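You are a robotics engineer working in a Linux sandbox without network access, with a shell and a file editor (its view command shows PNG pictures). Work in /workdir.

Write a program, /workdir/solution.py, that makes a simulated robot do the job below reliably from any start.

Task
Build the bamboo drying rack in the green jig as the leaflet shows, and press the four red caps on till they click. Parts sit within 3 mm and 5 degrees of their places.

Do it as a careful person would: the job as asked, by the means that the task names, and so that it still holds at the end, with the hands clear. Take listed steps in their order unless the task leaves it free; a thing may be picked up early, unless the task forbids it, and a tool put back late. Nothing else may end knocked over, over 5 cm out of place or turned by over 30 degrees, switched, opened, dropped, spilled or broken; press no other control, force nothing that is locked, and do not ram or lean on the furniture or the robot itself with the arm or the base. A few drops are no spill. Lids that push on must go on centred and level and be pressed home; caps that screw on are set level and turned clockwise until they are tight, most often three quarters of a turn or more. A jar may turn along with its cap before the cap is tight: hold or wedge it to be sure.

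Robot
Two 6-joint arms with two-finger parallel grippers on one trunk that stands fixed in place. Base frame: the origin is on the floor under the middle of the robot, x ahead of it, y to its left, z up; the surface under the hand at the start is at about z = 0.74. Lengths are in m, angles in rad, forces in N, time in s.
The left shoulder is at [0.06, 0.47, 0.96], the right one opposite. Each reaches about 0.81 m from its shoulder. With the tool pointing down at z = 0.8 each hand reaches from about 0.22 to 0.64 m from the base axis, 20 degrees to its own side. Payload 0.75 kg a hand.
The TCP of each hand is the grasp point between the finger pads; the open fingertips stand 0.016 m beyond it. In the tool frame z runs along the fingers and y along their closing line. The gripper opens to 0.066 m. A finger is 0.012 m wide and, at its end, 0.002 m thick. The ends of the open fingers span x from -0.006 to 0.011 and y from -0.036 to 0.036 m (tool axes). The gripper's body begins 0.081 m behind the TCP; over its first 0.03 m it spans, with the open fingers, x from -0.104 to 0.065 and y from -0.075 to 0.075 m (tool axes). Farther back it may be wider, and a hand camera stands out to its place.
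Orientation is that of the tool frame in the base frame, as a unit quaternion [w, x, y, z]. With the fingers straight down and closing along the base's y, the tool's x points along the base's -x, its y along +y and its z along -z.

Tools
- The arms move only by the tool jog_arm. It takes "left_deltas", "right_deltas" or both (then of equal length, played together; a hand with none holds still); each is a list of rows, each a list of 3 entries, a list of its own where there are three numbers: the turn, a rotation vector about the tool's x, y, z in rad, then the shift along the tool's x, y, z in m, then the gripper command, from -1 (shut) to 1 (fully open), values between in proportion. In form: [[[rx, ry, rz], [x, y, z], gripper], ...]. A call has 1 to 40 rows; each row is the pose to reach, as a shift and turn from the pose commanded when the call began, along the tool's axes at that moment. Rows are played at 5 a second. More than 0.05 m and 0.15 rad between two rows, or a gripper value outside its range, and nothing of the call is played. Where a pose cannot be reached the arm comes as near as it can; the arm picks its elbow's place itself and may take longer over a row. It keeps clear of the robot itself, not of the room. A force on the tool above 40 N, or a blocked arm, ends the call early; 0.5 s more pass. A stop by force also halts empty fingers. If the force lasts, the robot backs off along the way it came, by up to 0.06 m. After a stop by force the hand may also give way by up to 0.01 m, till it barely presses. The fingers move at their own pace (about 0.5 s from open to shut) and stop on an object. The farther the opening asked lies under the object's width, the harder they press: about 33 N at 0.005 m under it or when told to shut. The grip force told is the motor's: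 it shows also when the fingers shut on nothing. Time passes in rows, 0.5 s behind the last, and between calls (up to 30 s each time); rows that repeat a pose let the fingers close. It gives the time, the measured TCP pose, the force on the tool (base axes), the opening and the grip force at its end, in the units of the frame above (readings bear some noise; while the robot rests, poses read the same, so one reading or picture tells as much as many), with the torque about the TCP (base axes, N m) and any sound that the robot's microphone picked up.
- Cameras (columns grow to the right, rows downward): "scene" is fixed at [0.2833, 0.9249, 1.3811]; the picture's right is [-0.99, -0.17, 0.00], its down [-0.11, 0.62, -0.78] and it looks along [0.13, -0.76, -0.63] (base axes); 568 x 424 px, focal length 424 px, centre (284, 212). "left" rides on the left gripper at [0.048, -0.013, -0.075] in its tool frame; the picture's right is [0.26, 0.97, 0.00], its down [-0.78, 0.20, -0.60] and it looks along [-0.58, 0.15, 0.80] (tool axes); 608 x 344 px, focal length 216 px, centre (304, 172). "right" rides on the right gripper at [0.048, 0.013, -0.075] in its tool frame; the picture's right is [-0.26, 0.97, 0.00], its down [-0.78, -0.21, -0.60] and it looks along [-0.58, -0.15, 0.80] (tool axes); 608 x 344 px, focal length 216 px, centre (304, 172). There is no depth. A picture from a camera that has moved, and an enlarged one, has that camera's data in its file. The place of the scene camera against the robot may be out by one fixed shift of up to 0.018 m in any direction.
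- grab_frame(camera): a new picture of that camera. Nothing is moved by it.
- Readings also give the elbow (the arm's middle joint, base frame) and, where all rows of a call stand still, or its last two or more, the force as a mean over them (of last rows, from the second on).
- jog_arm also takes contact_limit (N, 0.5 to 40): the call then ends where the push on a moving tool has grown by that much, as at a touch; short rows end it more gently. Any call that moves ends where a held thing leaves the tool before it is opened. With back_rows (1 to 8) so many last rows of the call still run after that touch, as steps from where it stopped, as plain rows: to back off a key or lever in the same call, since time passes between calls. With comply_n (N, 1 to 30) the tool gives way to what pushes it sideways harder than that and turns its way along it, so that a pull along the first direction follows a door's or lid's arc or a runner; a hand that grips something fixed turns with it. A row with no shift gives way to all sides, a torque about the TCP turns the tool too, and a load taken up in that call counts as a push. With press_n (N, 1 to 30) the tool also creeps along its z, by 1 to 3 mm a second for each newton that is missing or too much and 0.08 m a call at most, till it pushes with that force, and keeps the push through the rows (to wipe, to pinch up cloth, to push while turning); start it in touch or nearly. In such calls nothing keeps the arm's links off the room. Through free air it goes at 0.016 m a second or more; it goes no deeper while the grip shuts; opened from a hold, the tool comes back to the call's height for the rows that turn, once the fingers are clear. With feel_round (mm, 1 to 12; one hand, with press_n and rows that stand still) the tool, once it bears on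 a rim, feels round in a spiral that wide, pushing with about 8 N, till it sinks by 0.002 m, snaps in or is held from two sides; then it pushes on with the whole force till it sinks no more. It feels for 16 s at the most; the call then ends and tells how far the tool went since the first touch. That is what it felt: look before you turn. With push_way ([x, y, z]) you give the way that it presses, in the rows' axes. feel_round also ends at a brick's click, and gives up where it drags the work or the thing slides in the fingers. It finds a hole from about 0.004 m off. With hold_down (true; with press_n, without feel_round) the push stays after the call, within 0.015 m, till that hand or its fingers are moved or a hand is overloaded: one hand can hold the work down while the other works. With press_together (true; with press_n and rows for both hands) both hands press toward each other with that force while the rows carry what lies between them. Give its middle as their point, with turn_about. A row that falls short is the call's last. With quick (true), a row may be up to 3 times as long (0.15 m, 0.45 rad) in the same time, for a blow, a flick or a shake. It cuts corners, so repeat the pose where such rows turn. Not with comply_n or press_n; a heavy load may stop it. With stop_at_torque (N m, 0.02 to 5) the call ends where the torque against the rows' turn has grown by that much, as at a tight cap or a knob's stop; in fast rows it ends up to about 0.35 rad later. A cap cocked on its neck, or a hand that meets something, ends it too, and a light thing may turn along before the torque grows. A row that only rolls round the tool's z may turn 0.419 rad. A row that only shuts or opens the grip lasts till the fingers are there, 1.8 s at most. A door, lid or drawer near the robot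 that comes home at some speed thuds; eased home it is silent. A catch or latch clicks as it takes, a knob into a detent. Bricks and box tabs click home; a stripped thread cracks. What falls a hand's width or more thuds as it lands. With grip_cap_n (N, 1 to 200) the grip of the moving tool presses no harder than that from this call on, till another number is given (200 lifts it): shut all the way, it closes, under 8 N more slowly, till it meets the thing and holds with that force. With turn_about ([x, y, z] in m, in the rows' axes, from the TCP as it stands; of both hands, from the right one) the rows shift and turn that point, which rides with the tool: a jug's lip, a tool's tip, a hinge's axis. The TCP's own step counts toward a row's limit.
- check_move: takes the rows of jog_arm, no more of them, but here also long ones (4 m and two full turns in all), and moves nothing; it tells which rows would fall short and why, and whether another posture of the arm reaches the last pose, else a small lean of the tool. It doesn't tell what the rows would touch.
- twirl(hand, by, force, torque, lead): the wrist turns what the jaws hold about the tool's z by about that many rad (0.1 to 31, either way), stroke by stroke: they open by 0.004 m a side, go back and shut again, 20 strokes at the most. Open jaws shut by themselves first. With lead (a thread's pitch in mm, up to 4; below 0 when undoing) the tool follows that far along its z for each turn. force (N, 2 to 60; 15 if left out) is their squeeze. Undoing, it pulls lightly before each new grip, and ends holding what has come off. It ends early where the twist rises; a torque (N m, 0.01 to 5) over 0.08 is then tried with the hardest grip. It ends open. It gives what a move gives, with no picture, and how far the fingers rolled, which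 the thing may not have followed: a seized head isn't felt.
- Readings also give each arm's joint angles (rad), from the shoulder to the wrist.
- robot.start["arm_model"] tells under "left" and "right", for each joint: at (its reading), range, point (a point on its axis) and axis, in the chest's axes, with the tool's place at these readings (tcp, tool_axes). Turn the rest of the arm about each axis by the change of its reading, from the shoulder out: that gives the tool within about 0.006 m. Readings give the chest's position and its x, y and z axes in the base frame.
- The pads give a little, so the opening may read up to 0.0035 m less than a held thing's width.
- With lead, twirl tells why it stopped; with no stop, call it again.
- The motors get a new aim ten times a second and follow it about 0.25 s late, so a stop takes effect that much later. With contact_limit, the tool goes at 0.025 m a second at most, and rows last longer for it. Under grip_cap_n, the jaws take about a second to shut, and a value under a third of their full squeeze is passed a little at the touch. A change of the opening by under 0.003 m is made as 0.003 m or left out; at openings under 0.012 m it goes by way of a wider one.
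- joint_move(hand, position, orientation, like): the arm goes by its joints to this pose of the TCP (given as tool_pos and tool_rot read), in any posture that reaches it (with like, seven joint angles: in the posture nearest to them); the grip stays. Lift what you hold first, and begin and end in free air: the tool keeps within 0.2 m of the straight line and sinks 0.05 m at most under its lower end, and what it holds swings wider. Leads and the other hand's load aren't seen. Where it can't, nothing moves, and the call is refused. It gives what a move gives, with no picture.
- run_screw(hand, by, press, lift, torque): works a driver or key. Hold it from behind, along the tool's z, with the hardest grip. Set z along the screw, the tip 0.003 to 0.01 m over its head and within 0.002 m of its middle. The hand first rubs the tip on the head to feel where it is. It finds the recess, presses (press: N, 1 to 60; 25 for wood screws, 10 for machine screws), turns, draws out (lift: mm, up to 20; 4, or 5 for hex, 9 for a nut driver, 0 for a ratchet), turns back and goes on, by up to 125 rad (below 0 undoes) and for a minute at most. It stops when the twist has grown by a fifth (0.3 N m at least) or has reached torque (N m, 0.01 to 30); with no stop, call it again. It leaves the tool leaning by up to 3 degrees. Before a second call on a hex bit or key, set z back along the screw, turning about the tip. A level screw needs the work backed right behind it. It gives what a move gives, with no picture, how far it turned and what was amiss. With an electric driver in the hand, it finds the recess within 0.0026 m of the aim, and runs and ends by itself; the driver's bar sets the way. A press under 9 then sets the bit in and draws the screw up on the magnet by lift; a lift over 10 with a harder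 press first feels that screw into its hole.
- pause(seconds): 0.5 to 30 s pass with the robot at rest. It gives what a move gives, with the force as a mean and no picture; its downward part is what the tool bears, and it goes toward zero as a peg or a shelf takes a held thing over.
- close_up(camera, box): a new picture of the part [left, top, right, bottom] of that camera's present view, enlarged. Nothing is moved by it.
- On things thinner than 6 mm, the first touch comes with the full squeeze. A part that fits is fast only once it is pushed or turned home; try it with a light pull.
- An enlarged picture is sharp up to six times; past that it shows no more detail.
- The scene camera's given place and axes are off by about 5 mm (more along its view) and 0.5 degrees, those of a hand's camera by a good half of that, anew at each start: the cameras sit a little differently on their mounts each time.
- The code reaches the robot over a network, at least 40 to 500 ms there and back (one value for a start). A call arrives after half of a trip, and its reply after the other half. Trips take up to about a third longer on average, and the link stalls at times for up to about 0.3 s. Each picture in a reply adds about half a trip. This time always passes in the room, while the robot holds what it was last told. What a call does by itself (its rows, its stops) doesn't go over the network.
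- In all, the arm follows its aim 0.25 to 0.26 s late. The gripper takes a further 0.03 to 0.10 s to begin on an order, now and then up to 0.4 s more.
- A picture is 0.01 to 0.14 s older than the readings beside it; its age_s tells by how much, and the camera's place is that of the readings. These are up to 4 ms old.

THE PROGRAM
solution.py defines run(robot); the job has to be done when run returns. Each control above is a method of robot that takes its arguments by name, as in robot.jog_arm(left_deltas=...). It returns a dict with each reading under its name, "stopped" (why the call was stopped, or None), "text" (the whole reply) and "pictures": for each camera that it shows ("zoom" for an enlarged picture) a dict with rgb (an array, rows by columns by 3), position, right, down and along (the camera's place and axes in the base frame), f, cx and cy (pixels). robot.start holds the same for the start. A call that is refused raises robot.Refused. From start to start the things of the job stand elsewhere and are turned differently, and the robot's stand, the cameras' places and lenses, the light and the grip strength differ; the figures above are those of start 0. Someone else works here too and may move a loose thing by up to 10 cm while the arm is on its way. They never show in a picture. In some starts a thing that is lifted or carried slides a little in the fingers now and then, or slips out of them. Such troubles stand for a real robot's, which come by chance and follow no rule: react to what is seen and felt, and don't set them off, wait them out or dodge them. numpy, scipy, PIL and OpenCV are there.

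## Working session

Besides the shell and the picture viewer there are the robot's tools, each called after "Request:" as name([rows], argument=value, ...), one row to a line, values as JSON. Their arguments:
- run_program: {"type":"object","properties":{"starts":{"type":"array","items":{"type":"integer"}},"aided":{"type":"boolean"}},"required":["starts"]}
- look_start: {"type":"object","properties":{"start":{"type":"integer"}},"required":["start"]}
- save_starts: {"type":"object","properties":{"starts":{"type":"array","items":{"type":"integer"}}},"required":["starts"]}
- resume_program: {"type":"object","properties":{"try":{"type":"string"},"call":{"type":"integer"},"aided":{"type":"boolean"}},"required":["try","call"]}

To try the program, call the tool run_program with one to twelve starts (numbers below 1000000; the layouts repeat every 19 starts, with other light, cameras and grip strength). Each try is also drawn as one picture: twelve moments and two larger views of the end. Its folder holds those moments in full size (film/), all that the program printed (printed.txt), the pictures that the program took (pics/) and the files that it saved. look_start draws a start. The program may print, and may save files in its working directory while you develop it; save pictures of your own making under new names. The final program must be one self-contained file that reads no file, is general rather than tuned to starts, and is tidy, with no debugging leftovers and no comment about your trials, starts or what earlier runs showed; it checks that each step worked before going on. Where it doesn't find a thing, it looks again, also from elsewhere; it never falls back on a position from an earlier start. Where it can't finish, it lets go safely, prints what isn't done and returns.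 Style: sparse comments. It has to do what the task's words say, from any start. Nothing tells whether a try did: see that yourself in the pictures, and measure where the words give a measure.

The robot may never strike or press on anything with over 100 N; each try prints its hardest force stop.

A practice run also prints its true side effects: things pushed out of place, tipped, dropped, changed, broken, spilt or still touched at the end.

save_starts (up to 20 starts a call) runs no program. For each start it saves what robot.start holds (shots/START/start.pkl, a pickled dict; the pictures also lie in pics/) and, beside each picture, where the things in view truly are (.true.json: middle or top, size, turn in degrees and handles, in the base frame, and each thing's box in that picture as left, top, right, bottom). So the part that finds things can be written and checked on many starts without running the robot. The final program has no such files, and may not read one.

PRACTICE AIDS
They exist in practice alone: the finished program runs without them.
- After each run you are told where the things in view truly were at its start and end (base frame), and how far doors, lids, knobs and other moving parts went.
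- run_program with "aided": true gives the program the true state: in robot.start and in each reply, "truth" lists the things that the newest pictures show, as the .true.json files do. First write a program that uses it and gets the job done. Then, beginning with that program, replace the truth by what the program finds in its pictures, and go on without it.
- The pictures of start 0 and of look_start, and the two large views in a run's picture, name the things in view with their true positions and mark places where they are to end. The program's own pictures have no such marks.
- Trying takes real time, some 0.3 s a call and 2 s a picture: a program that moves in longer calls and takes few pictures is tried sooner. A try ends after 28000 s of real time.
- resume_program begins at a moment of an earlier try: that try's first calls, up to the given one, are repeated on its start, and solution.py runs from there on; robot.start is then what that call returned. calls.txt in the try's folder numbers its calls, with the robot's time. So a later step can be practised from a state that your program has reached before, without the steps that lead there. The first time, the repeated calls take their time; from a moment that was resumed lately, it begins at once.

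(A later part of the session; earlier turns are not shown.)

```bash
cd /workdir; cat dev/src/a_geom.py dev/src/b_arm.py dev/src/c_shapes.py
```

```text
"""Builds the bamboo drying rack: feet, rails, slats, cover strips, caps."""
from collections import Counter, namedtuple
from contextlib import suppress
from functools import lru_cache
from itertools import cycle

import cv2
import numpy as np
from numpy.linalg import norm
from scipy.optimize import least_squares

MM = 1e-3
DEG = np.pi / 180
DOWN = np.diag([-1.0, 1.0, -1.0])
HANDS = ("left", "right")


class Trouble(Exception):
    """A step went wrong and can be tried again."""


class Missing(Exception):
    """The job cannot go on."""


# ---------------------------------------------------------------- geometry

def rot(v):
    return cv2.Rodrigues(np.asarray(v, float))[0]


def rotvec(R):
    s = np.array([R[2, 1] - R[1, 2], R[0, 2] - R[2, 0], R[1, 0] - R[0, 1]]) / 2
    angle = np.arctan2(norm(s), (np.trace(R) - 1) / 2)
    if angle > 3:
        return cv2.Rodrigues(np.ascontiguousarray(R))[0].ravel()
    return s / np.sinc(angle / np.pi)


def rx(a):
    return rot([a, 0, 0])


def ry(a):
    return rot([0, a, 0])


def rz(a):
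    return rot([0, 0, a])


def pose(R=None, p=(0, 0, 0)):
    T = np.eye(4)
    T[:3, 3] = p
    if R is not None:
        T[:3, :3] = R
    return T


def shift(x=0.0, y=0.0, z=0.0):
    return pose(None, (x, y, z))


def twist(v):
    return pose(rot(v[3:]), v[:3])


def untwist(T):
    return np.r_[T[:3, 3], rotvec(T[:3, :3])]


def moved(T, v):
    """The pose shifted along, and turned on the spot about, the base's axes."""
    return pose(rot(v[3:]) @ T[:3, :3], T[:3, 3] + v[:3])


def inv(T):
    return pose(T[:3, :3].T, -T[:3, :3].T @ T[:3, 3])


def apply(T, P):
    return np.asarray(P) @ T[:3, :3].T + T[:3, 3]


def square(R):
    u, _, v = np.linalg.svd(R)
    return u @ v


def quat_matrix(q):
    v = np.array(q[1:], float)
    return rot(v / max(norm(v), 1e-12) * 2 * np.arctan2(norm(v), q[0]))


def heading(T):
    return np.arctan2(T[1, 0], T[0, 0])


def wrap(a):
    return (a + np.pi) % (2 * np.pi) - np.pi


def unit(v):
    return v / (norm(v, axis=-1, keepdims=True) + 1e-12)


# ---------------------------------------------------------------- arms

JOINTS = [0, 1, 3, 4, 5, 6]
OPEN = 0.066
STIFFNESS = np.array([43, 265, 227, 10, 37, 10])
FRICTION = np.array([0, 0.007, 0.007, 0, 0.002, 0])
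# The range used of each joint (elbow up, wrist bent down), and the margins kept from its two ends.
USED = np.array([(-9, 9), (-9, 9), (0.15, 9), (-1.6, 1.6), (0.08, 9), (-9, 9)])
MARGINS = np.array([(0.1, 0.1), (0.1, 0.03), (0.15, 0.12), (0.15, 0.15), (0.14, 0.12), (0.1, 0.1)])
# Joint offsets, sag per joint torque, camera mount: expected value and spread.
CAL_MEAN = np.r_[np.zeros(6), np.array([0.02, 0.02, 0.1, 0.15]) * DEG, np.zeros(6)]
CAL_SPREAD = np.r_[np.array([0.7, 0.7, 0.7, 2, 2.5, 5]) * DEG, np.array([0.04, 0.04, 0.2, 0.2]) * DEG,
                   [3 * MM] * 3, [0.35 * DEG] * 3]


class Arm:
    """One arm. Poses are true ones: the readings, corrected by the calibration."""

    def __init__(self, robot, hand):
        start = robot.start
        model = start["arm_model"][hand]
        chest = pose(np.array(start["chest axes"]).T, start["chest position"])
        self.robot, self.hand = robot, hand
        self.side = 1 if hand == "left" else -1
        self.q0 = np.array(model["at"])[JOINTS]
        self.limits = np.clip(np.array(model["range"])[JOINTS], USED[:, :1], USED[:, 1:])
        self.points = apply(chest, np.array(model["point"])[JOINTS])
        self.axes = unit(np.array(model["axis"])[JOINTS] @ chest[:3, :3].T)
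        self.tool0 = pose(square(chest[:3, :3] @ np.array(model["tool_axes"]).T), apply(chest, model["tcp"]))
        self.shoulder = self.points[1]
        self.wrist = apply(inv(self.tool0), self.points[4])
        self.span = norm(self.points[2] - self.points[1]) + norm(self.points[4] - self.points[2])
        self.mount = inv(self.tool0) @ camera_pose(start["pictures"][hand])
        self.cal = CAL_MEAN.copy()
        self.opening = OPEN
        self.heard = ""
        self.tint = None
        self.trail = np.zeros(6)
        self.read(start)
        self.command = self.fk(self.q)

    def chain(self, q):
        T, points, axes = np.eye(4), [], []
        for point, axis, angle in zip(self.points, self.axes, q - self.q0):
            points.append(T[:3, :3] @ point + T[:3, 3])
            axes.append(T[:3, :3] @ axis)
            R = rot(axis * angle)
            T = T @ pose(R, point - R @ point)
        return T @ self.tool0, np.array(points), np.array(axes)

    def fk(self, q):
        return self.chain(q)[0]

    def linearise(self, q, goal):
        T, points, axes = self.chain(q)
        J = np.vstack([np.cross(axes, T[:3, 3] - points).T, axes.T])
        return J, np.r_[goal[:3, 3] - T[:3, 3], rotvec(goal[:3, :3] @ T[:3, :3].T)]

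    def solve(self, goal, q):
        for _ in range(30):
            J, e = self.linearise(q, goal)
            if np.abs(e).max() < 1e-6:
                break
            step = np.linalg.solve(J.T @ J + 1e-6 * np.eye(6), J.T @ e)
            q = q + step * min(1, 0.4 / np.abs(step).max())
        return q, np.abs(e).max() < 1e-4

    def stretch(self, T):
        return norm(apply(T, self.wrist) - self.shoulder)

    def effort(self, T):
        """How awkward the tool poses are; infinite where they, or the poses above them, are out of reach."""
        out = T[..., :3, :3] @ self.wrist + T[..., :3, 3] - self.shoulder
        level = norm(out[..., :2], axis=-1)
        stretch = np.hypot(level, np.maximum(np.abs(out[..., 2]), np.abs(out[..., 2] + 0.08)))
        aside = np.abs(wrap(np.arctan2(-T[..., 1, 0], -T[..., 0, 0]) - np.arctan2(out[..., 1], out[..., 0])))
        forearm = np.arctan2(out[..., 2], level) - np.arccos(np.minimum(norm(out, axis=-1) / self.span, 1))
        bent = (T[..., :2, 2] * out[..., :2]).sum(-1) / level * np.sin(forearm) - T[..., 2, 2] * np.cos(forearm)
        cost = (np.maximum(stretch - 0.53, 0) / 0.045) ** 2 + (aside / 2.2) ** 4 + np.maximum(0.3 - bent, 0) / 0.1
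        return np.where((stretch < self.span - 0.013) & (level > 0.21) & (aside < 2.8) & (bent > 0.05), cost, np.inf)

    def posture(self, T, care=1.0):
        """Joint angles that keep that share of the margins, or None."""
        if not 0.2 < self.stretch(T) < self.span - 0.004 - 0.004 * care:
            return None
        w, w0 = apply(T, self.wrist) - self.shoulder, self.points[4] - self.shoulder
        swing = wrap(np.arctan2(w[1], w[0]) - np.arctan2(w0[1], w0[0]))
        q = self.q0.copy()
        q[0] += swing * self.axes[0, 2]
        q[5] = wrap(q[5] + (heading(T) - heading(self.tool0) - swing) * np.sign(self.axes[5, 2]))
        q, found = self.solve(T, q)
        q[5] = wrap(q[5])
        room = ((q - self.cal[:6])[:, None] - self.limits) * [1, -1]
        return q if found and (room > care * MARGINS).all() else None

    def raised(self, T, height):
        """The pose above T at that height, or as near to it as the arm reaches."""
        out = unit((T[:3, 3] - self.shoulder) * [1, 1, 0])
        for aside in (0, -0.01, 0.01, -0.02, 0.02, -0.04, 0.04):
            above = shift(*out[:2] * aside, height - T[2, 3]) @ T
            if self.posture(above) is not None:
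                return above
        return T

    def load(self, q):
        """Rough gravity torque on the four joints that sag."""
        T, points, axes = self.chain(q)
        torque = np.zeros(6)
        for at, weight, last in (((points[1] + points[2]) / 2, 7.8, 2), ((points[2] + points[4]) / 2, 6.9, 3),
                                 ((points[4] + T[:3, 3]) / 2, 8.8, 6)):
            torque[:last] += (axes * np.cross(at - points, [0, 0, -weight])).sum(1)[:last]
        return torque[1:5]

    def bend(self, load, cal):
        return cal[:6] + np.r_[0, cal[6:10] * load, 0]

    def true_tool(self, q):
        return self.fk(q + self.bend(self.load(q), self.cal))

    def lens(self, cal=None):
        return self.mount @ twist((self.cal if cal is None else cal)[10:])

    @property
    def tool(self):
        return self.true_tool(self.q)

    @property
    def lag(self):
        """How far the tool stands above its command."""
        return self.fk(self.q)[2, 3] - self.command[2, 3]

    def read(self, reply):
        h = self.hand
        q = np.array(reply[h + "_joint angles"])[JOINTS]
        J, e = self.linearise(q, pose(quat_matrix(reply[h + "_tool_rot"]), reply[h + "_tool_pos"]))
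        w = np.repeat([1e-4, 7e-4], 3) ** -2
        self.q = q + np.linalg.solve(J.T @ (J * w[:, None]) + np.eye(6) / 8e-4 ** 2, J.T @ (w * e))
        self.gap = reply[h + "_finger_gap"]
        self.force = np.array(reply[h + "_wrist_force"])
        self.heard += " ".join(line for line in reply["text"].splitlines() if line.startswith(("sound", "heard")))

    def play(self, path, **options):
        """Plays motor poses as rows."""
        for i in range(0, len(path), 40):
            grip = float(np.clip(2 * self.opening / OPEN - 1, -1, 1))
            steps = [untwist(inv(self.command) @ T).round(7) for T in path[i:i + 40]]
            rows = [[s[3:].tolist(), s[:3].tolist(), grip] for s in steps]
            reply = self.robot.jog_arm(**{self.hand + "_deltas": rows}, **options)
            self.read(reply)
            trace("jog", self, reply)
            self.command = self.command @ twist(steps[-1])
            astray = norm(rotvec(self.command[:3, :3].T @ self.fk(self.q)[:3, :3])) > 0.3
            if reply["stopped"] or astray or "out of reach" in reply["text"]:
                trace("short", self, reply, path)
                self.command = self.fk(self.q)
                raise Trouble(f"the {self.hand} arm stopped" if reply["stopped"] else "a pose is out of reach")
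        trace("played", self, reply, path)

    def motor_pose(self, T, force=(0, 0, 0)):
        """The pose to command so that the tool stands at T and pushes with that force."""
        q = self.posture(T, -0.3)
        if q is None:
            raise Trouble("a pose is out of reach")
        q = q - self.bend(self.load(q), self.cal) + force @ self.linearise(q, T)[0][:3] / STIFFNESS
        return self.fk(q), q

    def between(self, A, B, spin, n):
        """Poses on the way: the wrist swings round the shoulder while the tool keeps its tilt and height."""
        a, b = apply(A, self.wrist) - self.shoulder, apply(B, self.wrist) - self.shoulder
        swing = wrap(np.arctan2(b[1], b[0]) - np.arctan2(a[1], a[0]))
        rest = rotvec(rz(-spin) @ B[:3, :3] @ A[:3, :3].T)
        most = max(norm(a), norm(b), self.span - 0.015)
        path = []
        for t in np.arange(1, n + 1) / n:
            R = rz(t * spin) @ rot(t * rest) @ A[:3, :3]
            out = rz(t * swing) @ (a + t * (rz(-swing) @ b - a))
            out[2] = A[2, 3] + t * (B[2, 3] - A[2, 3]) + R[2] @ self.wrist - self.shoulder[2]
            out[:2] *= min(1, np.sqrt(most ** 2 - out[2] ** 2) / norm(out[:2]))
            path.append(pose(R, self.shoulder + out - R @ self.wrist))
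        return path

    def route(self, goals, pace):
        path, A, qa = [], self.command, self.q
        for goal in goals:
            B, qb = self.motor_pose(goal)
            spin = (qb - qa)[[0, 5]] @ np.sign(self.axes[[0, 5], 2])
            spin += wrap(heading(B) - heading(A) - spin)
            rough = [A] + self.between(A, B, spin, 12)
            steps = np.array([untwist(inv(S) @ T) for S, T in zip(rough, rough[1:])])
            rows = max(norm(steps[:, :3], axis=1).max() / pace, norm(steps[:, 3:], axis=1).max() / min(0.125, 5 * pace))
            path += self.between(A, B, spin, int(12 * rows) + 1)
            A, qa = B, qb
        return path

    def move(self, *goals, pace=0.03):
        path = self.route(goals, pace)
        self.play(path + path[-1:])

    def nudge(self, step, turn=(0, 0, 0), rows=1):
        self.play([moved(self.command, np.r_[step, turn] * t) for t in np.arange(1, rows + 1) / rows])

    def friction(self):
        return FRICTION + [0, 0.0007 * self.load(self.q)[0], 0, 0, 0, 0]

    def note_trail(self, before):
        """Learns, from a free step that began at these angles, how far the joints stand off their command."""
        step = self.q - before
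        trail = self.solve(self.command, self.q)[0] - self.q - np.sign(step) * self.friction()
        self.trail += 0.7 * (trail - self.trail) * ((np.abs(step) > 7e-4) | (FRICTION == 0))

    def take_up(self, way=(0, 0, 0)):
        """Sheds all load and takes up the joints' friction, so that the tool sets off straight along the way."""
        turns = np.linalg.solve(self.linearise(self.q, self.command)[0], np.r_[way, 0, 0, 0])
        self.glide(self.fk(self.q + self.trail + np.sign(turns) * self.friction()), (0.5, 1, 1))

    def glide(self, B, shares):
        self.play([self.command @ twist(untwist(inv(self.command) @ B) * t) for t in shares])

    def yielding(self, force):
        """The shift and turn of the command that make the tool push with that force."""
        J = self.linearise(self.q, self.command)[0]
        return J @ (force @ J[:3] / STIFFNESS)

    def set_fingers(self, opening, **options):
        self.opening = opening
        self.play([self.command] * 3, **options)

    def picture(self, box=None):
        if box is None:
            reply = self.robot.grab_frame(camera=self.hand)
        else:
            reply = self.robot.close_up(camera=self.hand, box=[int(v) for v in box])
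        return View(next(iter(reply["pictures"].values())), self)


# ---------------------------------------------------------------- shapes

TABLE, PLATE, WALL, FOOT, RAIL, PALE, COVER, CAP, FINGER, DOWEL, OTHER = range(11)
SHADED = 16
HALF_WIDTH = 0.012
DOWEL_X, HOLE_X, NOTCH_PITCH = 0.075, 0.122, 0.042
PLATE_HEIGHT = 0.012


def box(xs, ys, zs, material):
    lo, hi = np.sort(np.array([xs, ys, zs]) * MM, axis=1).T
    return lo, hi, material


def circle(x, radius, z, n=24):
    a = np.arange(n) * 2 * np.pi / n
    out = np.c_[np.cos(a), np.sin(a), 0 * a]
    return out * radius + [x, 0, z], np.cross([0, 0, 1], out)


class Shape:
    """Boxes and upright pins (x, radius, bottom, top, rounding of the top, material); the origin is under the middle."""

    def __init__(self, name, boxes=(), pins=(), holes=(), nodes=(), step=3 * MM):
        self.name, self.pins = name, pins
        self.lo, self.hi, self.materials = (np.array([b[k] for b in boxes]) for k in range(3))
        if boxes:
            self.length, self.height = 2 * self.hi[:, 0].max(), self.hi[:, 2].max()
            self.material = boxes[0][2]
        else:
            self.length, self.height, self.material = 2 * pins[0][1], pins[0][3], pins[0][5]
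        edges = [self.box_edge(lo, hi, axis, a, b, step)
                 for lo, hi, _ in boxes for axis in range(3) for a in (0, 1) for b in (0, 1)]
        edges += [circle(x, r, z0, 40) for x, r, z0, *_ in pins if not boxes]
        self.edges = [np.vstack(e) for e in zip(*edges)]
        ends = [(x + s * r, s * r, z) for x, r, z0, z1, _, _ in pins for s, z in ((-1, z0), (1, z1))]
        ends = np.array(ends + [corner for b in boxes for corner in b[:2]])
        self.bounds = np.array([ends.min(0), ends.max(0)])
        self.core = np.array([(x, y, min(self.height, 0.018) - 0.001) for y in (-0.004, 0.004)
                              for x in np.linspace(-0.5, 0.5, 20) * (self.length - 0.012)])
        self.pegs = np.array([(x, 0, z) for x, _, z0, z1, _, _ in pins if boxes
                              for z in np.linspace(z0 + 0.015, z1 - 0.004, 4)]).reshape(-1, 3)
        across = np.linspace(-9 * MM, 9 * MM, 10)
        self.holes = [circle(x, 4.8 * MM, self.height) for x in holes]
        self.nodes = [(np.c_[x + 0 * across, across, self.height + 0 * across], np.tile([0.0, 1, 0], (10, 1)))
                      for x in nodes]

    @staticmethod
    def box_edge(lo, hi, axis, a, b, step):
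        size = hi[axis] - lo[axis]
        n = max(2, int(size / (step if size > 0.03 else step / 1.5)))
        P = np.empty((n, 3))
        P[:, axis] = lo[axis] + size * (np.arange(n) + 0.5) / n
        P[:, (axis + 1) % 3] = (lo, hi)[a][(axis + 1) % 3]
        P[:, (axis + 2) % 3] = (lo, hi)[b][(axis + 2) % 3]
        return P, np.tile(np.eye(3)[axis], (n, 1))

    def outline(self, eye):
        """Edge points with their directions, as seen from the eye."""
        edges = [self.edges]
        for x, r, z0, z1, rounding, _ in self.pins:
            to_eye = eye - [x, 0, z1 - rounding]
            slant = np.arccos(min(1, r / norm(to_eye[:2])))
            turns = np.arctan2(to_eye[1], to_eye[0]) + np.linspace(slant, 2 * np.pi - slant, int(r / 0.00036))
            out = np.c_[np.cos(turns), np.sin(turns), 0 * turns]
            rise = np.linspace(z0 + MM, z1 - rounding, 12)[:, None] * [0, 0, 1] + [x, 0, 0]
            edges += [(rise + r * side, np.tile([0.0, 0, 1], (len(rise), 1))) for side in out[[0, -1]]]
            away, above = out @ to_eye - (r - rounding), to_eye[2]
            up = np.arctan2(above, away) - np.arccos(np.minimum(rounding / np.hypot(away, above), 1))
            crest = out * (r - rounding + rounding * np.cos(up))[:, None] + [x, 0, z1 - rounding]
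            crest[:, 2] += rounding * np.sin(up)
            edges.append((crest, unit(np.gradient(crest, axis=0))))
        return [np.vstack(e) for e in zip(*edges)]

    def may_hit(self, eye, rays):
        with np.errstate(divide="ignore", invalid="ignore"):
            a, b = (self.bounds[:, None] - eye) / rays
        return np.maximum(a, b).min(1) >= np.minimum(a, b).max(1)

    def cast(self, eye, rays, up):
        """Depth and material of the first hit of each ray, and whether that is a steep face, which lies in shade."""
        depths, shaded, materials = [], [], list(self.materials)
        with np.errstate(divide="ignore", invalid="ignore"):
            if materials:
                a, b = (self.lo - eye) / rays[:, None], (self.hi - eye) / rays[:, None]
                entry = np.minimum(a, b)
                near, far = entry.max(2), np.maximum(a, b).min(2)
                depths = list(np.where((far >= near) & (near > 0), near, np.inf).T)
                shaded = list(np.take_along_axis(-np.sign(rays) * up < 0.55, entry.argmax(2), 1).T)
            for x, r, z0, z1, rounding, material in self.pins:
                depths.append(pin_depth(eye - [x, 0, z0], rays, r, z1 - z0, rounding))
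                shaded.append(np.zeros(len(rays), bool))
                materials.append(material)
        first, each = np.argmin(depths, axis=0), np.arange(len(rays))
        return np.array(depths)[first, each], np.array(materials)[first], np.array(shaded)[first, each]

    def distance(self, P):
        """Signed distance of each point to the shape."""
        gaps = []
        if len(self.materials):
            d = np.maximum(self.lo - P[:, None], P[:, None] - self.hi)
            gaps = list((norm(np.maximum(d, 0), axis=2) + np.minimum(d.max(2), 0)).T)
        for x, r, z0, z1, _, _ in self.pins:
            d = np.c_[np.hypot(P[:, 0] - x, P[:, 1]) - r, np.maximum(z0 - P[:, 2], P[:, 2] - z1)]
            gaps.append(norm(np.maximum(d, 0), axis=1) + np.minimum(d.max(1), 0))
        return np.min(gaps, axis=0)


def pin_depth(eye, rays, radius, height, rounding):
    a, b = (rays[:, :2] ** 2).sum(1), rays[:, :2] @ eye[:2]
    root = np.sqrt(b * b - a * (eye[:2] @ eye[:2] - radius ** 2))
    c, d = -eye[2] / rays[:, 2], (height - eye[2]) / rays[:, 2]
    near, far = np.maximum((-b - root) / a, np.minimum(c, d)), np.minimum((-b + root) / a, np.maximum(c, d))
    depth = np.where((far >= near) & (near > 0), near, np.inf)
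    open_rays = np.flatnonzero(np.isfinite(depth))
    for _ in range(8):
        P = eye + rays[open_rays] * depth[open_rays, None]
        beyond = np.maximum(1 - (radius - rounding) / norm(P[:, :2], axis=1, keepdims=True), 0)
        out = np.c_[P[:, :2] * beyond, np.maximum(P[:, 2] - height + rounding, 0)]
        gap, closing = norm(out, axis=1) - rounding, -(unit(out) * rays[open_rays]).sum(1)
        depth[open_rays] += np.where(gap < 1e-6, 0, np.where(closing > 0, gap / closing, np.inf))
        open_rays = open_rays[(gap >= 1e-6) & (closing > 0)]
    return depth


def jig_shape():
    boxes = [box((-114.7, 114.7), (-154.7, 154.7), (-12, 0), PLATE)]
    for s in (-1, 1):
        for y in (-122, 122):
            boxes.append(box((s * 100.8, s * 106.8), (y - 18.8, y + 18.8), (0, 6), WALL))
            boxes += [box((s * 45, s * 100.8), (y + t * 12.8, y + t * 18.8), (0, 6), WALL) for t in (-1, 1)]
    return Shape("jig", boxes, step=4 * MM)


def rail_shape():
    edges = [-140] + [42 * k + s * 12.8 for k in range(-2, 3) for s in (-1, 1)] + [140]
    teeth = [box(edges[i:i + 2], (-12, 12), (8, 16), RAIL) for i in range(0, 12, 2)]
    return Shape("rail", [box((-140, 140), (-12, 12), (0, 8), RAIL)] + teeth, holes=(-HOLE_X, HOLE_X))


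JIG = jig_shape()
SHAPES = {
    "foot": Shape("foot", [box((-100, 100), (-12, 12), (0, 18), FOOT)],
                  [(x, 0.004, 0.018, 0.054, 0.003, DOWEL) for x in (-DOWEL_X, DOWEL_X)]),
    "rail": rail_shape(),
    "slat": Shape("slat", [box((-100, 100), (-12, 12), (0, 8), PALE)], nodes=(-0.035, 0.035)),
    "cover": Shape("cover", [box((-140, 140), (-12, 12), (0, 8), COVER)], holes=(-HOLE_X, HOLE_X), nodes=(-0.06, 0.06)),
    "cap": Shape("cap", pins=[(0, 0.0095, 0, 0.018, 0.002, CAP)]),
}
COUNTS = {"foot": 2, "rail": 2, "slat": 5, "cover": 2, "cap": 4}
THIN = ("slat", "cover")
# Where the parts belong in the jig's frame, in the leaflet's order.
SEATS = ([("foot", shift(y=y)) for y in (-HOLE_X, HOLE_X)]
         + [("rail", pose(rz(np.pi / 2), (x, 0, 0.018))) for x in (DOWEL_X, -DOWEL_X)]
         + [("slat", shift(0, k * NOTCH_PITCH, 0.026)) for k in (2, 1, 0, -1, -2)]
         + [("cover", pose(rz(np.pi / 2), (x, 0, 0.034))) for x in (DOWEL_X, -DOWEL_X)]
         + [("cap", shift(x, y, 0.042)) for y in (HOLE_X, -HOLE_X) for x in (DOWEL_X, -DOWEL_X)])

# Hulls of a finger's blade and knuckle in the tool frame, y counted from its pad.
FINGER_HULLS = [np.array(hull) * MM for hull in (
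    [(s * x, y, z) for s in (-1, 1) for x, y, z in ((6, 0, 16), (6, 2.5, 16), (15, 24, -24), (18, 1.5, -50))],
    [(x, y, z) for y in (2, 34) for x, z in ((-19, -48), (-22, -62), (14, -24), (21, -30), (26, -42), (24, -62))])]
```

```bash
cd /workdir; cat dev/src/d_colour.py dev/src/e_vision.py dev/src/e_world.py
```

```text
# ---------------------------------------------------------------- colours

PLATE_COLOUR = np.array([0.75, 1, 0.77])
# Material; mean and spread of log red/green, log blue/green and log green; how the two ratios go together.
COLOURS = [
    (TABLE, (0.23, -0.29, 4.4), (0.02, 0.026, 0.4), -0.2),
    (TABLE, (0.26, -0.33, 4.2), (0.024, 0.03, 0.6), -0.4),
    (PLATE, (-0.27, -0.24, 4.7), (0.045, 0.025, 0.5), 0.5),
    (WALL, (0.19, -0.22, 4.1), (0.035, 0.035, 0.45), -0.4),
    (FOOT, (0.335, -0.42, 4.3), (0.034, 0.06, 0.45), -0.7),
    (RAIL, (0.26, -0.62, 4.7), (0.03, 0.09, 0.4), -0.6),
    (PALE, (0.19, -0.45, 4.9), (0.028, 0.045, 0.35), -0.6),
    (PALE, (0.1, -0.35, 5.42), (0.06, 0.07, 0.09), -0.8),
    (PALE, (0.02, -0.2, 5.55), (0.05, 0.1, 0.04), 0),
    (COVER, (-0.02, -0.63, 4.85), (0.028, 0.11, 0.4), 0.3),
    (CAP, (0.96, -0.21, 4.1), (0.16, 0.07, 0.5), 0),
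    (CAP, (0.58, -0.1, 4.95), (0.13, 0.04, 0.16), -0.5),
    (FINGER, (0.03, -0.07, 3.7), (0.04, 0.05, 0.55), -0.4),
]


def likeness(rgb, tint):
    """How likely each colour is to be each material; without a tint the colour cast is taken as unknown."""
    c = (rgb * (1 if tint is None else tint) + 8).astype(np.float32)
    light = np.log(c[..., 1])
    red, blue = np.log(c[..., 0]) - light, np.log(c[..., 2]) - light
    grain = (1.5 / c[..., 1]) ** 2 + (0.06 ** 2 if tint is None else 0)
    like = np.zeros(light.shape + (OTHER + 1,), np.float32)
    like[..., OTHER] = 4
    for material, mean, spread, link in COLOURS:
        a, b = red - mean[0], blue - mean[1]
        aa, bb, ab = spread[0] ** 2 + grain, spread[1] ** 2 + grain, link * spread[0] * spread[1]
        det = aa * bb - ab * ab
        far = (a * a * bb + b * b * aa - 2 * a * b * ab) / det + ((light - mean[2]) / spread[2]) ** 2
        like[..., material] += (1 + far / 7) ** -5 / np.sqrt(det) / spread[2]
    like /= like.sum(-1, keepdims=True)
    like[..., DOWEL] = like[..., PALE] + like[..., RAIL]
    return like

# ---------------------------------------------------------------- pictures

PLAIN = 0.04


def camera_pose(picture):
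    return pose(square(np.array([picture["right"], picture["down"], picture["along"]]).T), picture["position"])


def unhidden(lens, gap, f, centre, size):
    """The pixels that the fingers leave free."""
    free = np.ones(size[::-1], np.uint8)
    for side in (-1, 1):
        for hull in FINGER_HULLS:
            X = apply(inv(lens), (hull + [0, gap / 2, 0]) * [1, side, 1])
            outline = cv2.convexHull((f * X[:, :2] / np.maximum(X[:, 2:], 1e-3) + centre).astype(np.int32))
            cv2.fillConvexPoly(free, outline, 0)
            cv2.polylines(free, [outline], True, 0, int(2 + f / 70))
    return free


class View:
    """A picture with its camera's true pose and the pixels that the fingers leave free."""

    def __init__(self, picture, arm=None):
        self.rgb, self.arm = np.asarray(picture["rgb"]), arm
        self.f, self.centre = picture["f"], np.array([picture["cx"], picture["cy"]]) - 0.5
        self.size = np.array(self.rgb.shape[1::-1])
        self.T = camera_pose(picture)
        self.free = np.ones(self.rgb.shape[:2], np.uint8)
        if arm:
            self.q = arm.solve(self.T @ inv(arm.mount), arm.q)[0]
            self.load, self.gap = arm.load(self.q), arm.gap
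            self.update()
        trace("view", self)

    def tool(self, cal=None):
        return self.arm.fk(self.q + self.arm.bend(self.load, self.arm.cal if cal is None else cal))

    def update(self):
        self.T = self.tool() @ self.arm.lens()
        self.free = unhidden(self.arm.lens(), self.gap, self.f, self.centre, self.size)

    def likeness(self, rgb):
        return likeness(rgb, self.arm.tint if self.arm else None)

    def pixels(self, X):
        return self.f * X[..., :2] / np.maximum(X[..., 2:], 1e-3) + self.centre

    def project(self, P):
        return self.pixels(apply(inv(self.T), P))

    def rays(self, uv):
        return np.c_[(uv - self.centre) / self.f, np.ones(len(uv))] @ self.T[:3, :3].T

    def clear(self, uv):
        inside = ((uv >= 1) & (uv < self.size - 2)).all(-1)
        ij = np.where(inside[..., None], uv + 0.5, 0).astype(int)
        return inside & (self.free[ij[..., 1], ij[..., 0]] > 0)

    def shows(self, P):
        X = apply(inv(self.T), P)
        return self.clear(self.pixels(X)) & (X[..., 2] > 0.02)

    def colours(self, uv):
        return cv2.remap(self.rgb, uv.astype(np.float32), None, cv2.INTER_LINEAR,
                         borderMode=cv2.BORDER_REPLICATE).astype(np.float32)

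    def cast(self, uv, things):
        """What each pixel should show: its depth, and its material plus SHADED on a steep face."""
        rays = self.rays(uv)
        depth, face = np.full(len(uv), np.inf), np.full(len(uv), TABLE)
        for shape, T in things:
            eye, local = apply(inv(T), self.T[:3, 3]), rays @ T[:3, :3]
            near = np.flatnonzero(shape.may_hit(eye, local))
            if len(near):
                d, material, shaded = shape.cast(eye, local[near], T[2, :3])
                face[near] = np.where(d < depth[near], material + SHADED * shaded, face[near])
                depth[near] = np.minimum(d, depth[near])
        return depth, face


def visible(view, P, D, T, things):
    """Those edge points that show in the view, with their pixels and the normals there."""
    X = apply(inv(view.T) @ T, P)
    uv = view.pixels(X)
    keep = np.flatnonzero((X[:, 2] > 0.02) & view.clear(uv))
    keep = keep[view.cast(uv[keep], things)[0] > X[keep, 2] - 0.6 * MM]
    along = unit(view.project(apply(T, P[keep] + 1e-4 * D[keep])) - uv[keep])
    return P[keep], uv[keep], along[:, ::-1] * [-1, 1], view.f / X[keep, 2]


def profiles(view, uv, normal, reach):
    s = np.arange(-reach - 3, reach + 3.01, 0.5)
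    grid = uv[:, None] + normal[:, None] * s[:, None]
    along = normal[:, None, ::-1] * [-1, 1]
    return s[6:-6], sum(view.colours(grid + k * along) for k in (-1, 0, 1)) / 3, view.clear(grid)


def peaks(s, score, strength, least):
    """Where each row of the score is highest, refined on the strength."""
    rows = np.arange(len(score))
    crest = np.zeros(score.shape, bool)
    crest[:, 1:-1] = (strength[:, 1:-1] >= strength[:, :-2]) & (strength[:, 1:-1] >= strength[:, 2:])
    score = score * crest
    j = np.clip((score * np.exp(-0.5 * (s / s[-1]) ** 2)).argmax(1), 1, len(s) - 2)
    a, b, c = (strength[rows, j + k] for k in (-1, 0, 1))
    return s[j] + 0.25 * np.clip((a - c) / (a - 2 * b + c - 1e-6), -2, 2), score[rows, j] > least


def match_outline(view, shape, T, things, reach):
    P, uv, normal, scale = visible(view, *shape.outline(apply(inv(T), view.T[:3, 3])), T, things)
    if not len(P):
        return P, uv, normal, np.zeros(0, bool)
    pixels = int(np.clip(reach * np.median(scale), 3, 45))
    offsets = np.array([-pixels - 2.5, -2.5, -0.25, 0.25, 2.5, pixels + 2.5])
    probes = (uv + normal * offsets[:, None, None]).reshape(-1, 2)
    depth, face = (a.reshape(6, -1) for a in view.cast(probes, things))
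    own = np.abs(depth - view.f / scale) < 0.7 * MM + 3 / scale
    alone = view.cast(probes[2 * len(P):4 * len(P)], [(shape, T)])[0].reshape(2, -1)
    own[2:4] |= np.isfinite(alone) & (alone <= depth[2:4]) & np.isinf(alone[::-1])
    rank = own * (1 + (face < SHADED) + 2 * np.isin(face, (PLATE, PALE, DOWEL)))
    rank[(face == PLATE) & (shape is JIG)] = 5
    flip = rank[3] > rank[2]
    level = apply(inv(T), view.T[:3, 3] + view.rays(probes) * np.minimum(depth, 9).reshape(-1, 1))[:, 2].reshape(6, -1)
    face, level = np.where(flip, face[::-1], face), np.where(flip, level[::-1], level)
    normal = np.where(flip[:, None], -normal, normal)
    inner, outer = face[2], face[3]
    crease = outer == inner + SHADED
    keep = (inner != outer) & (face[1] == inner) & (rank[2:4].max(0) > 0) & (inner != TABLE)
    keep &= (inner < SHADED) | (face[0] == inner) & (outer != inner - SHADED)
    keep &= np.where(crease, level[3] < P[:, 2], face[4] % SHADED == outer % SHADED)
    keep &= view.clear(uv + 3 * normal) & view.clear(uv - 3 * normal)
    P, uv, normal, inner, crease = P[keep], uv[keep], normal[keep], inner[keep], crease[keep]
    if not len(P):
        return P, uv, normal, np.zeros(0, bool)
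    s, colour, clear = profiles(view, uv, normal, pixels)
    like = view.likeness(colour)
    mine = np.take_along_axis(like, inner[:, None, None] % SHADED, 2)[..., 0]
    light = np.log(colour[..., 1] + 10)
    slope = norm(colour[:, 8:-4] - colour[:, 4:-8], axis=2) / (norm(colour[:, 6:-6], axis=2) + 30)
    darker = np.clip((light[:, 1:-11] - light[:, 11:-1]) / 0.4, 0, 1) * crease[:, None]
    differs = np.maximum(1 - mine[:, 11:-1], darker) - like[:, 11:-1, FINGER]
    brown = like[:, 1:-11, [TABLE, FOOT, DOWEL]].sum(2) * np.isin(inner, (FOOT, DOWEL))[:, None]
    plain = 0.4 * np.minimum(brown, 1) * np.clip(slope / PLAIN - 1, 0, 1)
    fits = np.maximum(mine[:, 1:-11] * differs, plain) * clear[:, 1:-11] * clear[:, 11:-1]
    at, good = peaks(s, np.sqrt(slope) * fits * (fits > 0.15), slope, 0.04)
    use = good | (inner < SHADED)
    return P[use], (uv + normal * at[:, None])[use], normal[use], good[use]


def match_mark(view, mark, is_hole, T, things, reach):
    """Matches the rim of a hole or the dark line of a bamboo node."""
    P, uv, normal, scale = visible(view, *mark, T, things)
    if len(P) < 5 or scale.min() < 1200:
        return P[:0], uv[:0], normal[:0], np.zeros(0, bool)
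    if is_hole:
        middle = view.project(apply(T, mark[0].mean(0)))
        normal = normal * np.sign(((uv - middle) * normal).sum(1))[:, None]
    s, colour, clear = profiles(view, uv, normal, int(np.clip(reach * np.median(scale), 3, 20)))
    light = np.log(colour[..., 1] + 10)
    if is_hole:
        strength = light[:, 8:-4] - light[:, 4:-8]
        strength = strength * colour[:, 6:-6, 1] / colour[..., 1].max(1, keepdims=True).clip(1)
    else:
        light = cv2.GaussianBlur(light, (0, 0), max(0.8, np.median(scale) * 0.8 * MM), sigmaY=0.01)
        strength = np.minimum(light[:, :-12], light[:, 12:]) - light[:, 6:-6]
    at, good = peaks(s, strength * clear[:, 6:-6], strength, 0.08 if is_hole else 0.025)
    use = good | clear[:, len(s) // 2:len(s) // 2 + 13].all(1) & (not is_hole)
    return P[use], (uv + normal * at[:, None])[use], normal[use], good[use]


class Fit:
    """The pose of a shape that best explains some views, given a guess and its spread along the shape's axes.

    The spread is that of the pivot. Each camera may be off by the slack, and its edges may bleed a little.
    Riders move with the shape, others only hide it.
    """

    def __init__(self, shape, guess, views, spread, others=(), reaches=(6, 3, 1.5, 1), start=None,
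                 slack=0.01 * MM, riders=(), pivot=(0, 0, 0)):
        pieces = [(shape, np.eye(4))] + [(rider, inv(guess) @ T) for rider, T in riders]
        prior = np.diag(np.r_[spread, [slack, slack, slack, 0.4] * len(views)] ** -2)
        lever = np.eye(len(prior))
        lever[:3, 3:6] = np.cross(np.eye(3), pivot).T
        prior = lever.T @ prior @ lever
        self.T = guess if start is None else start
        errors = np.zeros((len(views), 4))
        for reach in np.array(reaches) * MM:
            matches = [self.match(view, pieces, shift(*error[:3]) @ self.T, list(others), reach)
                       for view, error in zip(views, errors)]
            for step in range(5):
                H, g = prior.copy(), -prior @ np.r_[untwist(inv(guess) @ self.T), errors.ravel()]
                self.support = 0
                for i, (view, (P, uv, normal, bleed, _)) in enumerate(zip(views, matches)):
                    M = inv(view.T) @ shift(*errors[i, :3]) @ self.T
                    X = apply(M, P)
                    miss = ((uv - view.pixels(X)) * normal).sum(1) - bleed * errors[i, 3]
                    scale = view.f / X[:, 2]
                    push = np.c_[normal, -(normal * X[:, :2]).sum(1) / X[:, 2]] * scale[:, None] @ M[:3, :3]
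                    J = np.zeros((len(P), len(prior)))
                    J[:, :6] = np.c_[push, np.cross(P, push)]
                    J[:, 6 + 4 * i:10 + 4 * i] = np.c_[push @ self.T[:3, :3].T, bleed]
                    noise = np.hypot(0.4, 0.15 * MM * scale)
                    width = np.maximum(1.5 * noise, reach * scale * 0.55 ** (step + 1))
                    w = 1 / (1 + (miss / width) ** 2) ** 2 / noise ** 2 / (1 + len(P) / 40)
                    H += J.T @ (J * w[:, None])
                    g += J.T @ (w * miss)
                    self.support += (np.abs(miss) < 2.5 * noise).sum()
                change = np.linalg.solve(H, g)
                self.T = self.T @ twist(change[:6])
                errors += change[6:].reshape(-1, 4)
        self.share = self.support / max(sum(m[4] for m in matches), 1)
        self.covariance = np.linalg.inv(H)[:6, :6]
        trace("fit", self, pieces, views, matches, errors)

    @staticmethod
    def match(view, pieces, T, others, reach):
        things, found = [(shape, T @ offset) for shape, offset in pieces], []
        for i, (shape, offset) in enumerate(pieces):
            everything = things + others
            kinds = [(match_outline(view, *things[i], everything, reach), 1)]
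            if reach < 6 * MM:
                kinds += [(match_mark(view, mark, True, things[i][1], everything, reach), -1) for mark in shape.holes]
                kinds += [(match_mark(view, mark, False, things[i][1], everything, reach), 0) for mark in shape.nodes]
            found += [(apply(offset, P), uv, normal, np.full(len(P), bleed), good) for (P, uv, normal, good), bleed in kinds]
        *columns, good = (np.concatenate(column) for column in zip(*found))
        return *(column[good] for column in columns), len(good)


class Chart:
    """What the views show on a level plane: the likeness to each material, cell by cell."""

    def __init__(self, corner, size, z, cell):
        self.corner, self.cell = np.array(corner), cell
        i, j = np.mgrid[:int(size[0] / cell), :int(size[1] / cell)]
        self.points = np.dstack([corner[0] + i * cell, corner[1] + j * cell, z + 0 * i])
        self.sum = np.zeros(i.shape + (OTHER + 1,), np.float32)
        self.weight = np.zeros(i.shape, np.float32)

    def add(self, view):
        X = apply(inv(view.T), self.points)
        uv = view.pixels(X)
        seen = view.clear(uv) & (X[..., 2] > 0.02)
        sight = view.T[:3, 3] - self.points[seen]
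        steep = np.clip(sight[:, 2] / norm(sight, axis=1), 0, 1)
        like = view.likeness(view.colours(uv)[seen])
        weight = (np.minimum(view.f / X[seen, 2] / 500, 2) * steep ** 2) ** 2 * (1 - 0.9 * like[:, FINGER])
        self.sum[seen] += like * weight[:, None]
        self.weight[seen] += weight

    def evidence(self, *materials):
        return (2 * self.sum[..., list(materials)].sum(2) - self.weight) / (self.weight + 0.01)

    def rectangles(self, evidence, length, width, rim, turns):
        """For each cell, the best match with a rectangle that has a rim of something else, and its heading."""
        n = int((np.hypot(length, width) / 2 + rim) / self.cell) + 2
        x, y = np.mgrid[-n:n + 1, -n:n + 1] * self.cell
        best, turned = np.full(evidence.shape, -9.0), np.zeros(evidence.shape)
        for a in turns:
            out = np.maximum(np.abs(x * np.cos(a) + y * np.sin(a)) - length / 2,
                             np.abs(y * np.cos(a) - x * np.sin(a)) - width / 2)
            inside, around = out < 0, (out > rim / 4) & (out < rim)
            kernel = (inside / inside.sum() - around / around.sum()).astype(np.float32) / 2
            score = cv2.filter2D(evidence, -1, kernel, borderType=cv2.BORDER_CONSTANT)
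            turned[score > best] = a
            best = np.maximum(best, score)
        return best, turned



# ---------------------------------------------------------------- parts

class Part:
    def __init__(self, kind, T):
        self.kind, self.shape, self.T = kind, SHAPES[kind], T
        self.seat = None
        self.clicked = False

    @property
    def placed(self):
        return self.seat is not None

    @property
    def middle(self):
        return apply(self.T, [0, 0, self.shape.height / 2])


def crest(shape, T):
    """Points along the face that is up."""
    if not quarters(T):
        return shape.core
    return shape.core * [1, 0, 0] + [0, 0, 0.004] + T[2, :3] * [0, shape.bounds[1, 1] - MM, 0.003]


def resemblance(views, points, material, thing, others):
    """How many of a thing's points the views show, and how well their colour fits the material."""
    P = apply(thing[1], points)
    shown, total = np.zeros(len(P)), 0.0
    for view in views:
        uv = view.project(P)
        depth, face = view.cast(uv, [thing])
        seen = view.shows(P) & (face == material) & (depth <= view.cast(uv, others)[0])
        like = view.likeness(view.colours(uv[None])[0])[seen]
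        total += like[:, material].sum() + 0.6 * (material == RAIL) * like[:, PALE].sum()
        shown += seen
    return (shown > 0).mean(), total / max(shown.sum(), 1)


def lengthwise(views, shape, T):
    """By how much the shape has to slide along itself for the colours to fit best."""
    points, material = (shape.pegs, DOWEL) if len(shape.pegs) else (crest(shape, T), shape.material)
    steps = np.arange(-25, 26) * 2 * MM
    P = apply(T, points + steps[:, None, None] * [1, 0, 0])
    score = sum(view.shows(P) * (view.likeness(view.colours(view.project(P)))[..., material] - 0.3) for view in views)
    return steps[(score.sum(1) - 20 * np.abs(steps)).argmax()]


def hollow(views, T):
    """Whether the end that should be a cap's top shows the hole."""
    for view in views:
        if unit(view.T[:3, 3] - T[:3, 3]) @ T[:3, 2] > 0.2 and view.shows(apply(T, [0, 0, 0.018])):
            rings = apply(T, [circle(0, radius, 0.018)[0] for radius in (0.002, 0.006)])
            inner, outer = np.median(view.colours(view.project(rings))[..., 0], axis=1)
            trace("hollow", inner, outer)
            if inner < 0.7 * outer:
                return True
    return False


def best_views(views, shape, T, count):
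    """Views that show the shape large, from above and from different sides."""
    P = apply(T, shape.core)
    sights = unit(np.array([view.T[:3, 3] - T[:3, 3] for view in views]))
    worth = np.array([view.shows(P) * np.sqrt(view.f) / norm(view.T[:3, 3] - T[:3, 3]) for view in views])
    worth *= sights[:, 2:] ** 4
    chosen, covered = [], np.zeros(len(P))
    while len(chosen) < count and worth.any():
        i = int((np.sqrt(covered + worth) - np.sqrt(covered)).sum(1).argmax())
        chosen.append(views[i])
        covered += worth[i]
        worth *= np.minimum(norm(sights - sights[i], axis=1, keepdims=True) / 0.3 + 0.02, 1) ** 2
        worth[i] = 0
    return chosen


def nearby(things, T, radius=0.3):
    return [(shape, S) for shape, S in things if norm(S[:2, 3] - T[:2, 3]) < radius]


def loose_spread(kind, height):
    if kind == "cap":
        return np.array([0.01, 0.01, height, 1e-3, 1e-3, 0.5])
    roll = 0.3 if kind in THIN else 0.1 if kind == "foot" else 5 * height
    return np.array([0.015, 0.01, height, roll, 8 * height, 0.06])


def as_it_lies(spread, T):
    return spread[[0, 2, 1, 3, 5, 4]] if quarters(T) % 2 else spread


def stands_out(views, shape, T, others):
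    """False where it is as bright beside the part as on it, as on a sheet of paper."""
    view = best_views(views, shape, T, 1)[0]
    body = np.median(view.colours(view.project(apply(T, crest(shape, T)))[None])[0, :, 1])
    for side in (-1, 1):
        uv = view.project(apply(lying(T, shape, 0), shape.core * [1, 0, 1] + [0, side * 0.019, 0]))
        uv = uv[view.clear(uv) & (view.cast(uv, others + [(shape, T)])[1] % SHADED != shape.material)]
        if len(uv) > 10 and np.median(view.colours(uv[None])[0, :, 1]) > 0.85 * body:
            return False
    return True


def best_fit(kind, guess, views, others, slack, height):
    """Tries the part as guessed, then slid along, leaning and tipped over."""
    shape, spread = SHAPES[kind], loose_spread(kind, height)
    level = np.minimum(spread, [1, 1, 1, 0.01, 0.003, 1])

    def better(best, T, spread, roll=0.0, gain=0.03, kept=0.8):
        if best and best.share + gain > 0.97:
            return best
        fit = Fit(shape, T, views, as_it_lies(spread, T), others, (9, 5, 2.5, 1.5), rolled(T, shape, roll), slack)
        return fit if not best or fit.share > best.share + gain and fit.support > kept * best.support else best

    guess = lying(guess, shape, quarters(guess))
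    best = better(None, guess, level)
    if kind == "cap":
        upright = lying(guess, shape, 0)
        tipped = [upright] + [lying(upright @ pose(rz(k * np.pi / 4)), shape, 1) for k in range(4)]
    else:
        slid = guess @ shift((inv(guess) @ best.T)[0, 3] + lengthwise(views, shape, best.T))
        if norm((slid - best.T)[:2, 3] @ guess[:2, 0]) > 3 * MM:
            best, first = better(best, slid, level), best
            guess = guess if best is first else slid
        for roll in {"rail": (0,), "foot": (0, -0.3, 0.3)}.get(kind, (0, -0.7, 0.7)):
            best = better(best, guess, spread, roll)
        tipped = [lying(guess, shape, turns) for turns in ((0, 1) if kind in THIN else (0, 1, -1))
                       if turns != quarters(guess)]
    for T in tipped:
        best = better(best, T, spread, gain=0.08, kept=0.7)
    return best


def confirm(kind, guess, views, others, slack, height):
    """Fits a part near the guess, whose height is as doubtful as given; gives its pose if the views bear it out."""
    shape, others = SHAPES[kind], nearby(others, guess)
    views = best_views(views, shape, guess, 3)
    if not views:
        return None
    best = best_fit(kind, guess, views, others, slack, height)
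    T = best.T
    shown, colour = resemblance(views, crest(shape, T), shape.material, (shape, T), others)
    trace("confirm", kind, best, shown, colour)
    good = shown > 0.5 and colour > 0.35 and best.share > 0.4 and colour + best.share > 1.15
    if kind == "foot":
        pegs = resemblance(views, shape.pegs, DOWEL, (shape, T), others)[1]
        good = shown > 0.5 and pegs > 0.3 and best.share + pegs + min(colour, 0.4) > 1.4
    if kind == "cap" and hollow(views, T) or kind in THIN and T[2, 2] < -0.5:
        T = rolled(T, shape, np.pi)
    return T if good else None


def candidates(chart, kind, table):
    shape = SHAPES[kind]
    evidence = chart.evidence(shape.material)
    if kind == "cap":
        score, turned = chart.rectangles(evidence, 0.017, 0.017, 0.022, [0])
    else:
        score, turned = chart.rectangles(evidence, shape.length, 0.02, 0.014, np.arange(-90, 90, 3) * DEG)
    for _ in range(COUNTS[kind] + 4):
        at = np.unravel_index(score.argmax(), score.shape)
        if score[at] < (0.76 if kind == "cap" else 0.3):
            break
        T = pose(rz(turned[at]), np.r_[chart.points[at][:2], table + 0.009 * (kind in THIN)])
        trace("candidate", kind, T, score[at])
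        local = np.abs(apply(inv(T), chart.points))
        score[(local[..., 0] < max(0.7 * shape.length, 0.018)) & (local[..., 1] < 0.018)] = -1
        yield T


def settled(shape, T, things):
    """The pose in which the shape comes to rest if it is let down on the things, no lower than T."""
    flat, x = pose(rz(heading(T)), T[:3, 3]), np.linspace(-0.5, 0.5, 41) * shape.length
    z = np.arange(0.001, 0.08, 0.002)
    P = apply(flat, np.stack(np.meshgrid(x, [-0.008, 0, 0.008], z, indexing="ij"), -1).reshape(-1, 3))
    solid = np.any([other.distance(apply(inv(S), P)) < 0 for other, S in things], axis=0)
    ground = (solid.reshape(len(x), 3, -1) * (z + 0.001)).max((1, 2))
    slopes = np.linspace(-0.4, 0.4, 81) * (shape.length > 0.1)
    heights = (ground - slopes[:, None] * x).max(1)
    i = (heights + 0.005 * np.abs(slopes)).argmin()
    return flat @ pose(ry(-np.arctan(slopes[i])), (0, 0, heights[i]))


def overlap(A, B, kind):
    x, y, _ = np.abs(apply(inv(A), B[:3, 3]))
    return x < SHAPES[kind].length / 2 + 0.005 and y < 0.014


def roll_of(T):
    return np.arctan2(T[2, 1], T[2, 2])


def rolled(T, shape, angle):
    """The pose turned about the shape's own long axis."""
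    return T @ shift(z=shape.height / 2) @ pose(rx(angle)) @ shift(z=-shape.height / 2)


def quarters(T):
    """By how many quarter turns about its long axis a part has tipped over."""
    roll = roll_of(T)
    return 0 if abs(roll) < 60 * DEG else 2 if abs(roll) > 135 * DEG else int(np.sign(roll))


def lying(T, shape, turns):
    """The pose in which the shape lies on the same ground, tipped over by so many quarter turns."""
    rise = (shape.bounds[1, 1] - shape.height / 2) * (turns % 2 - quarters(T) % 2)
    return shift(z=rise) @ rolled(T, shape, turns * np.pi / 2 - roll_of(T))
```

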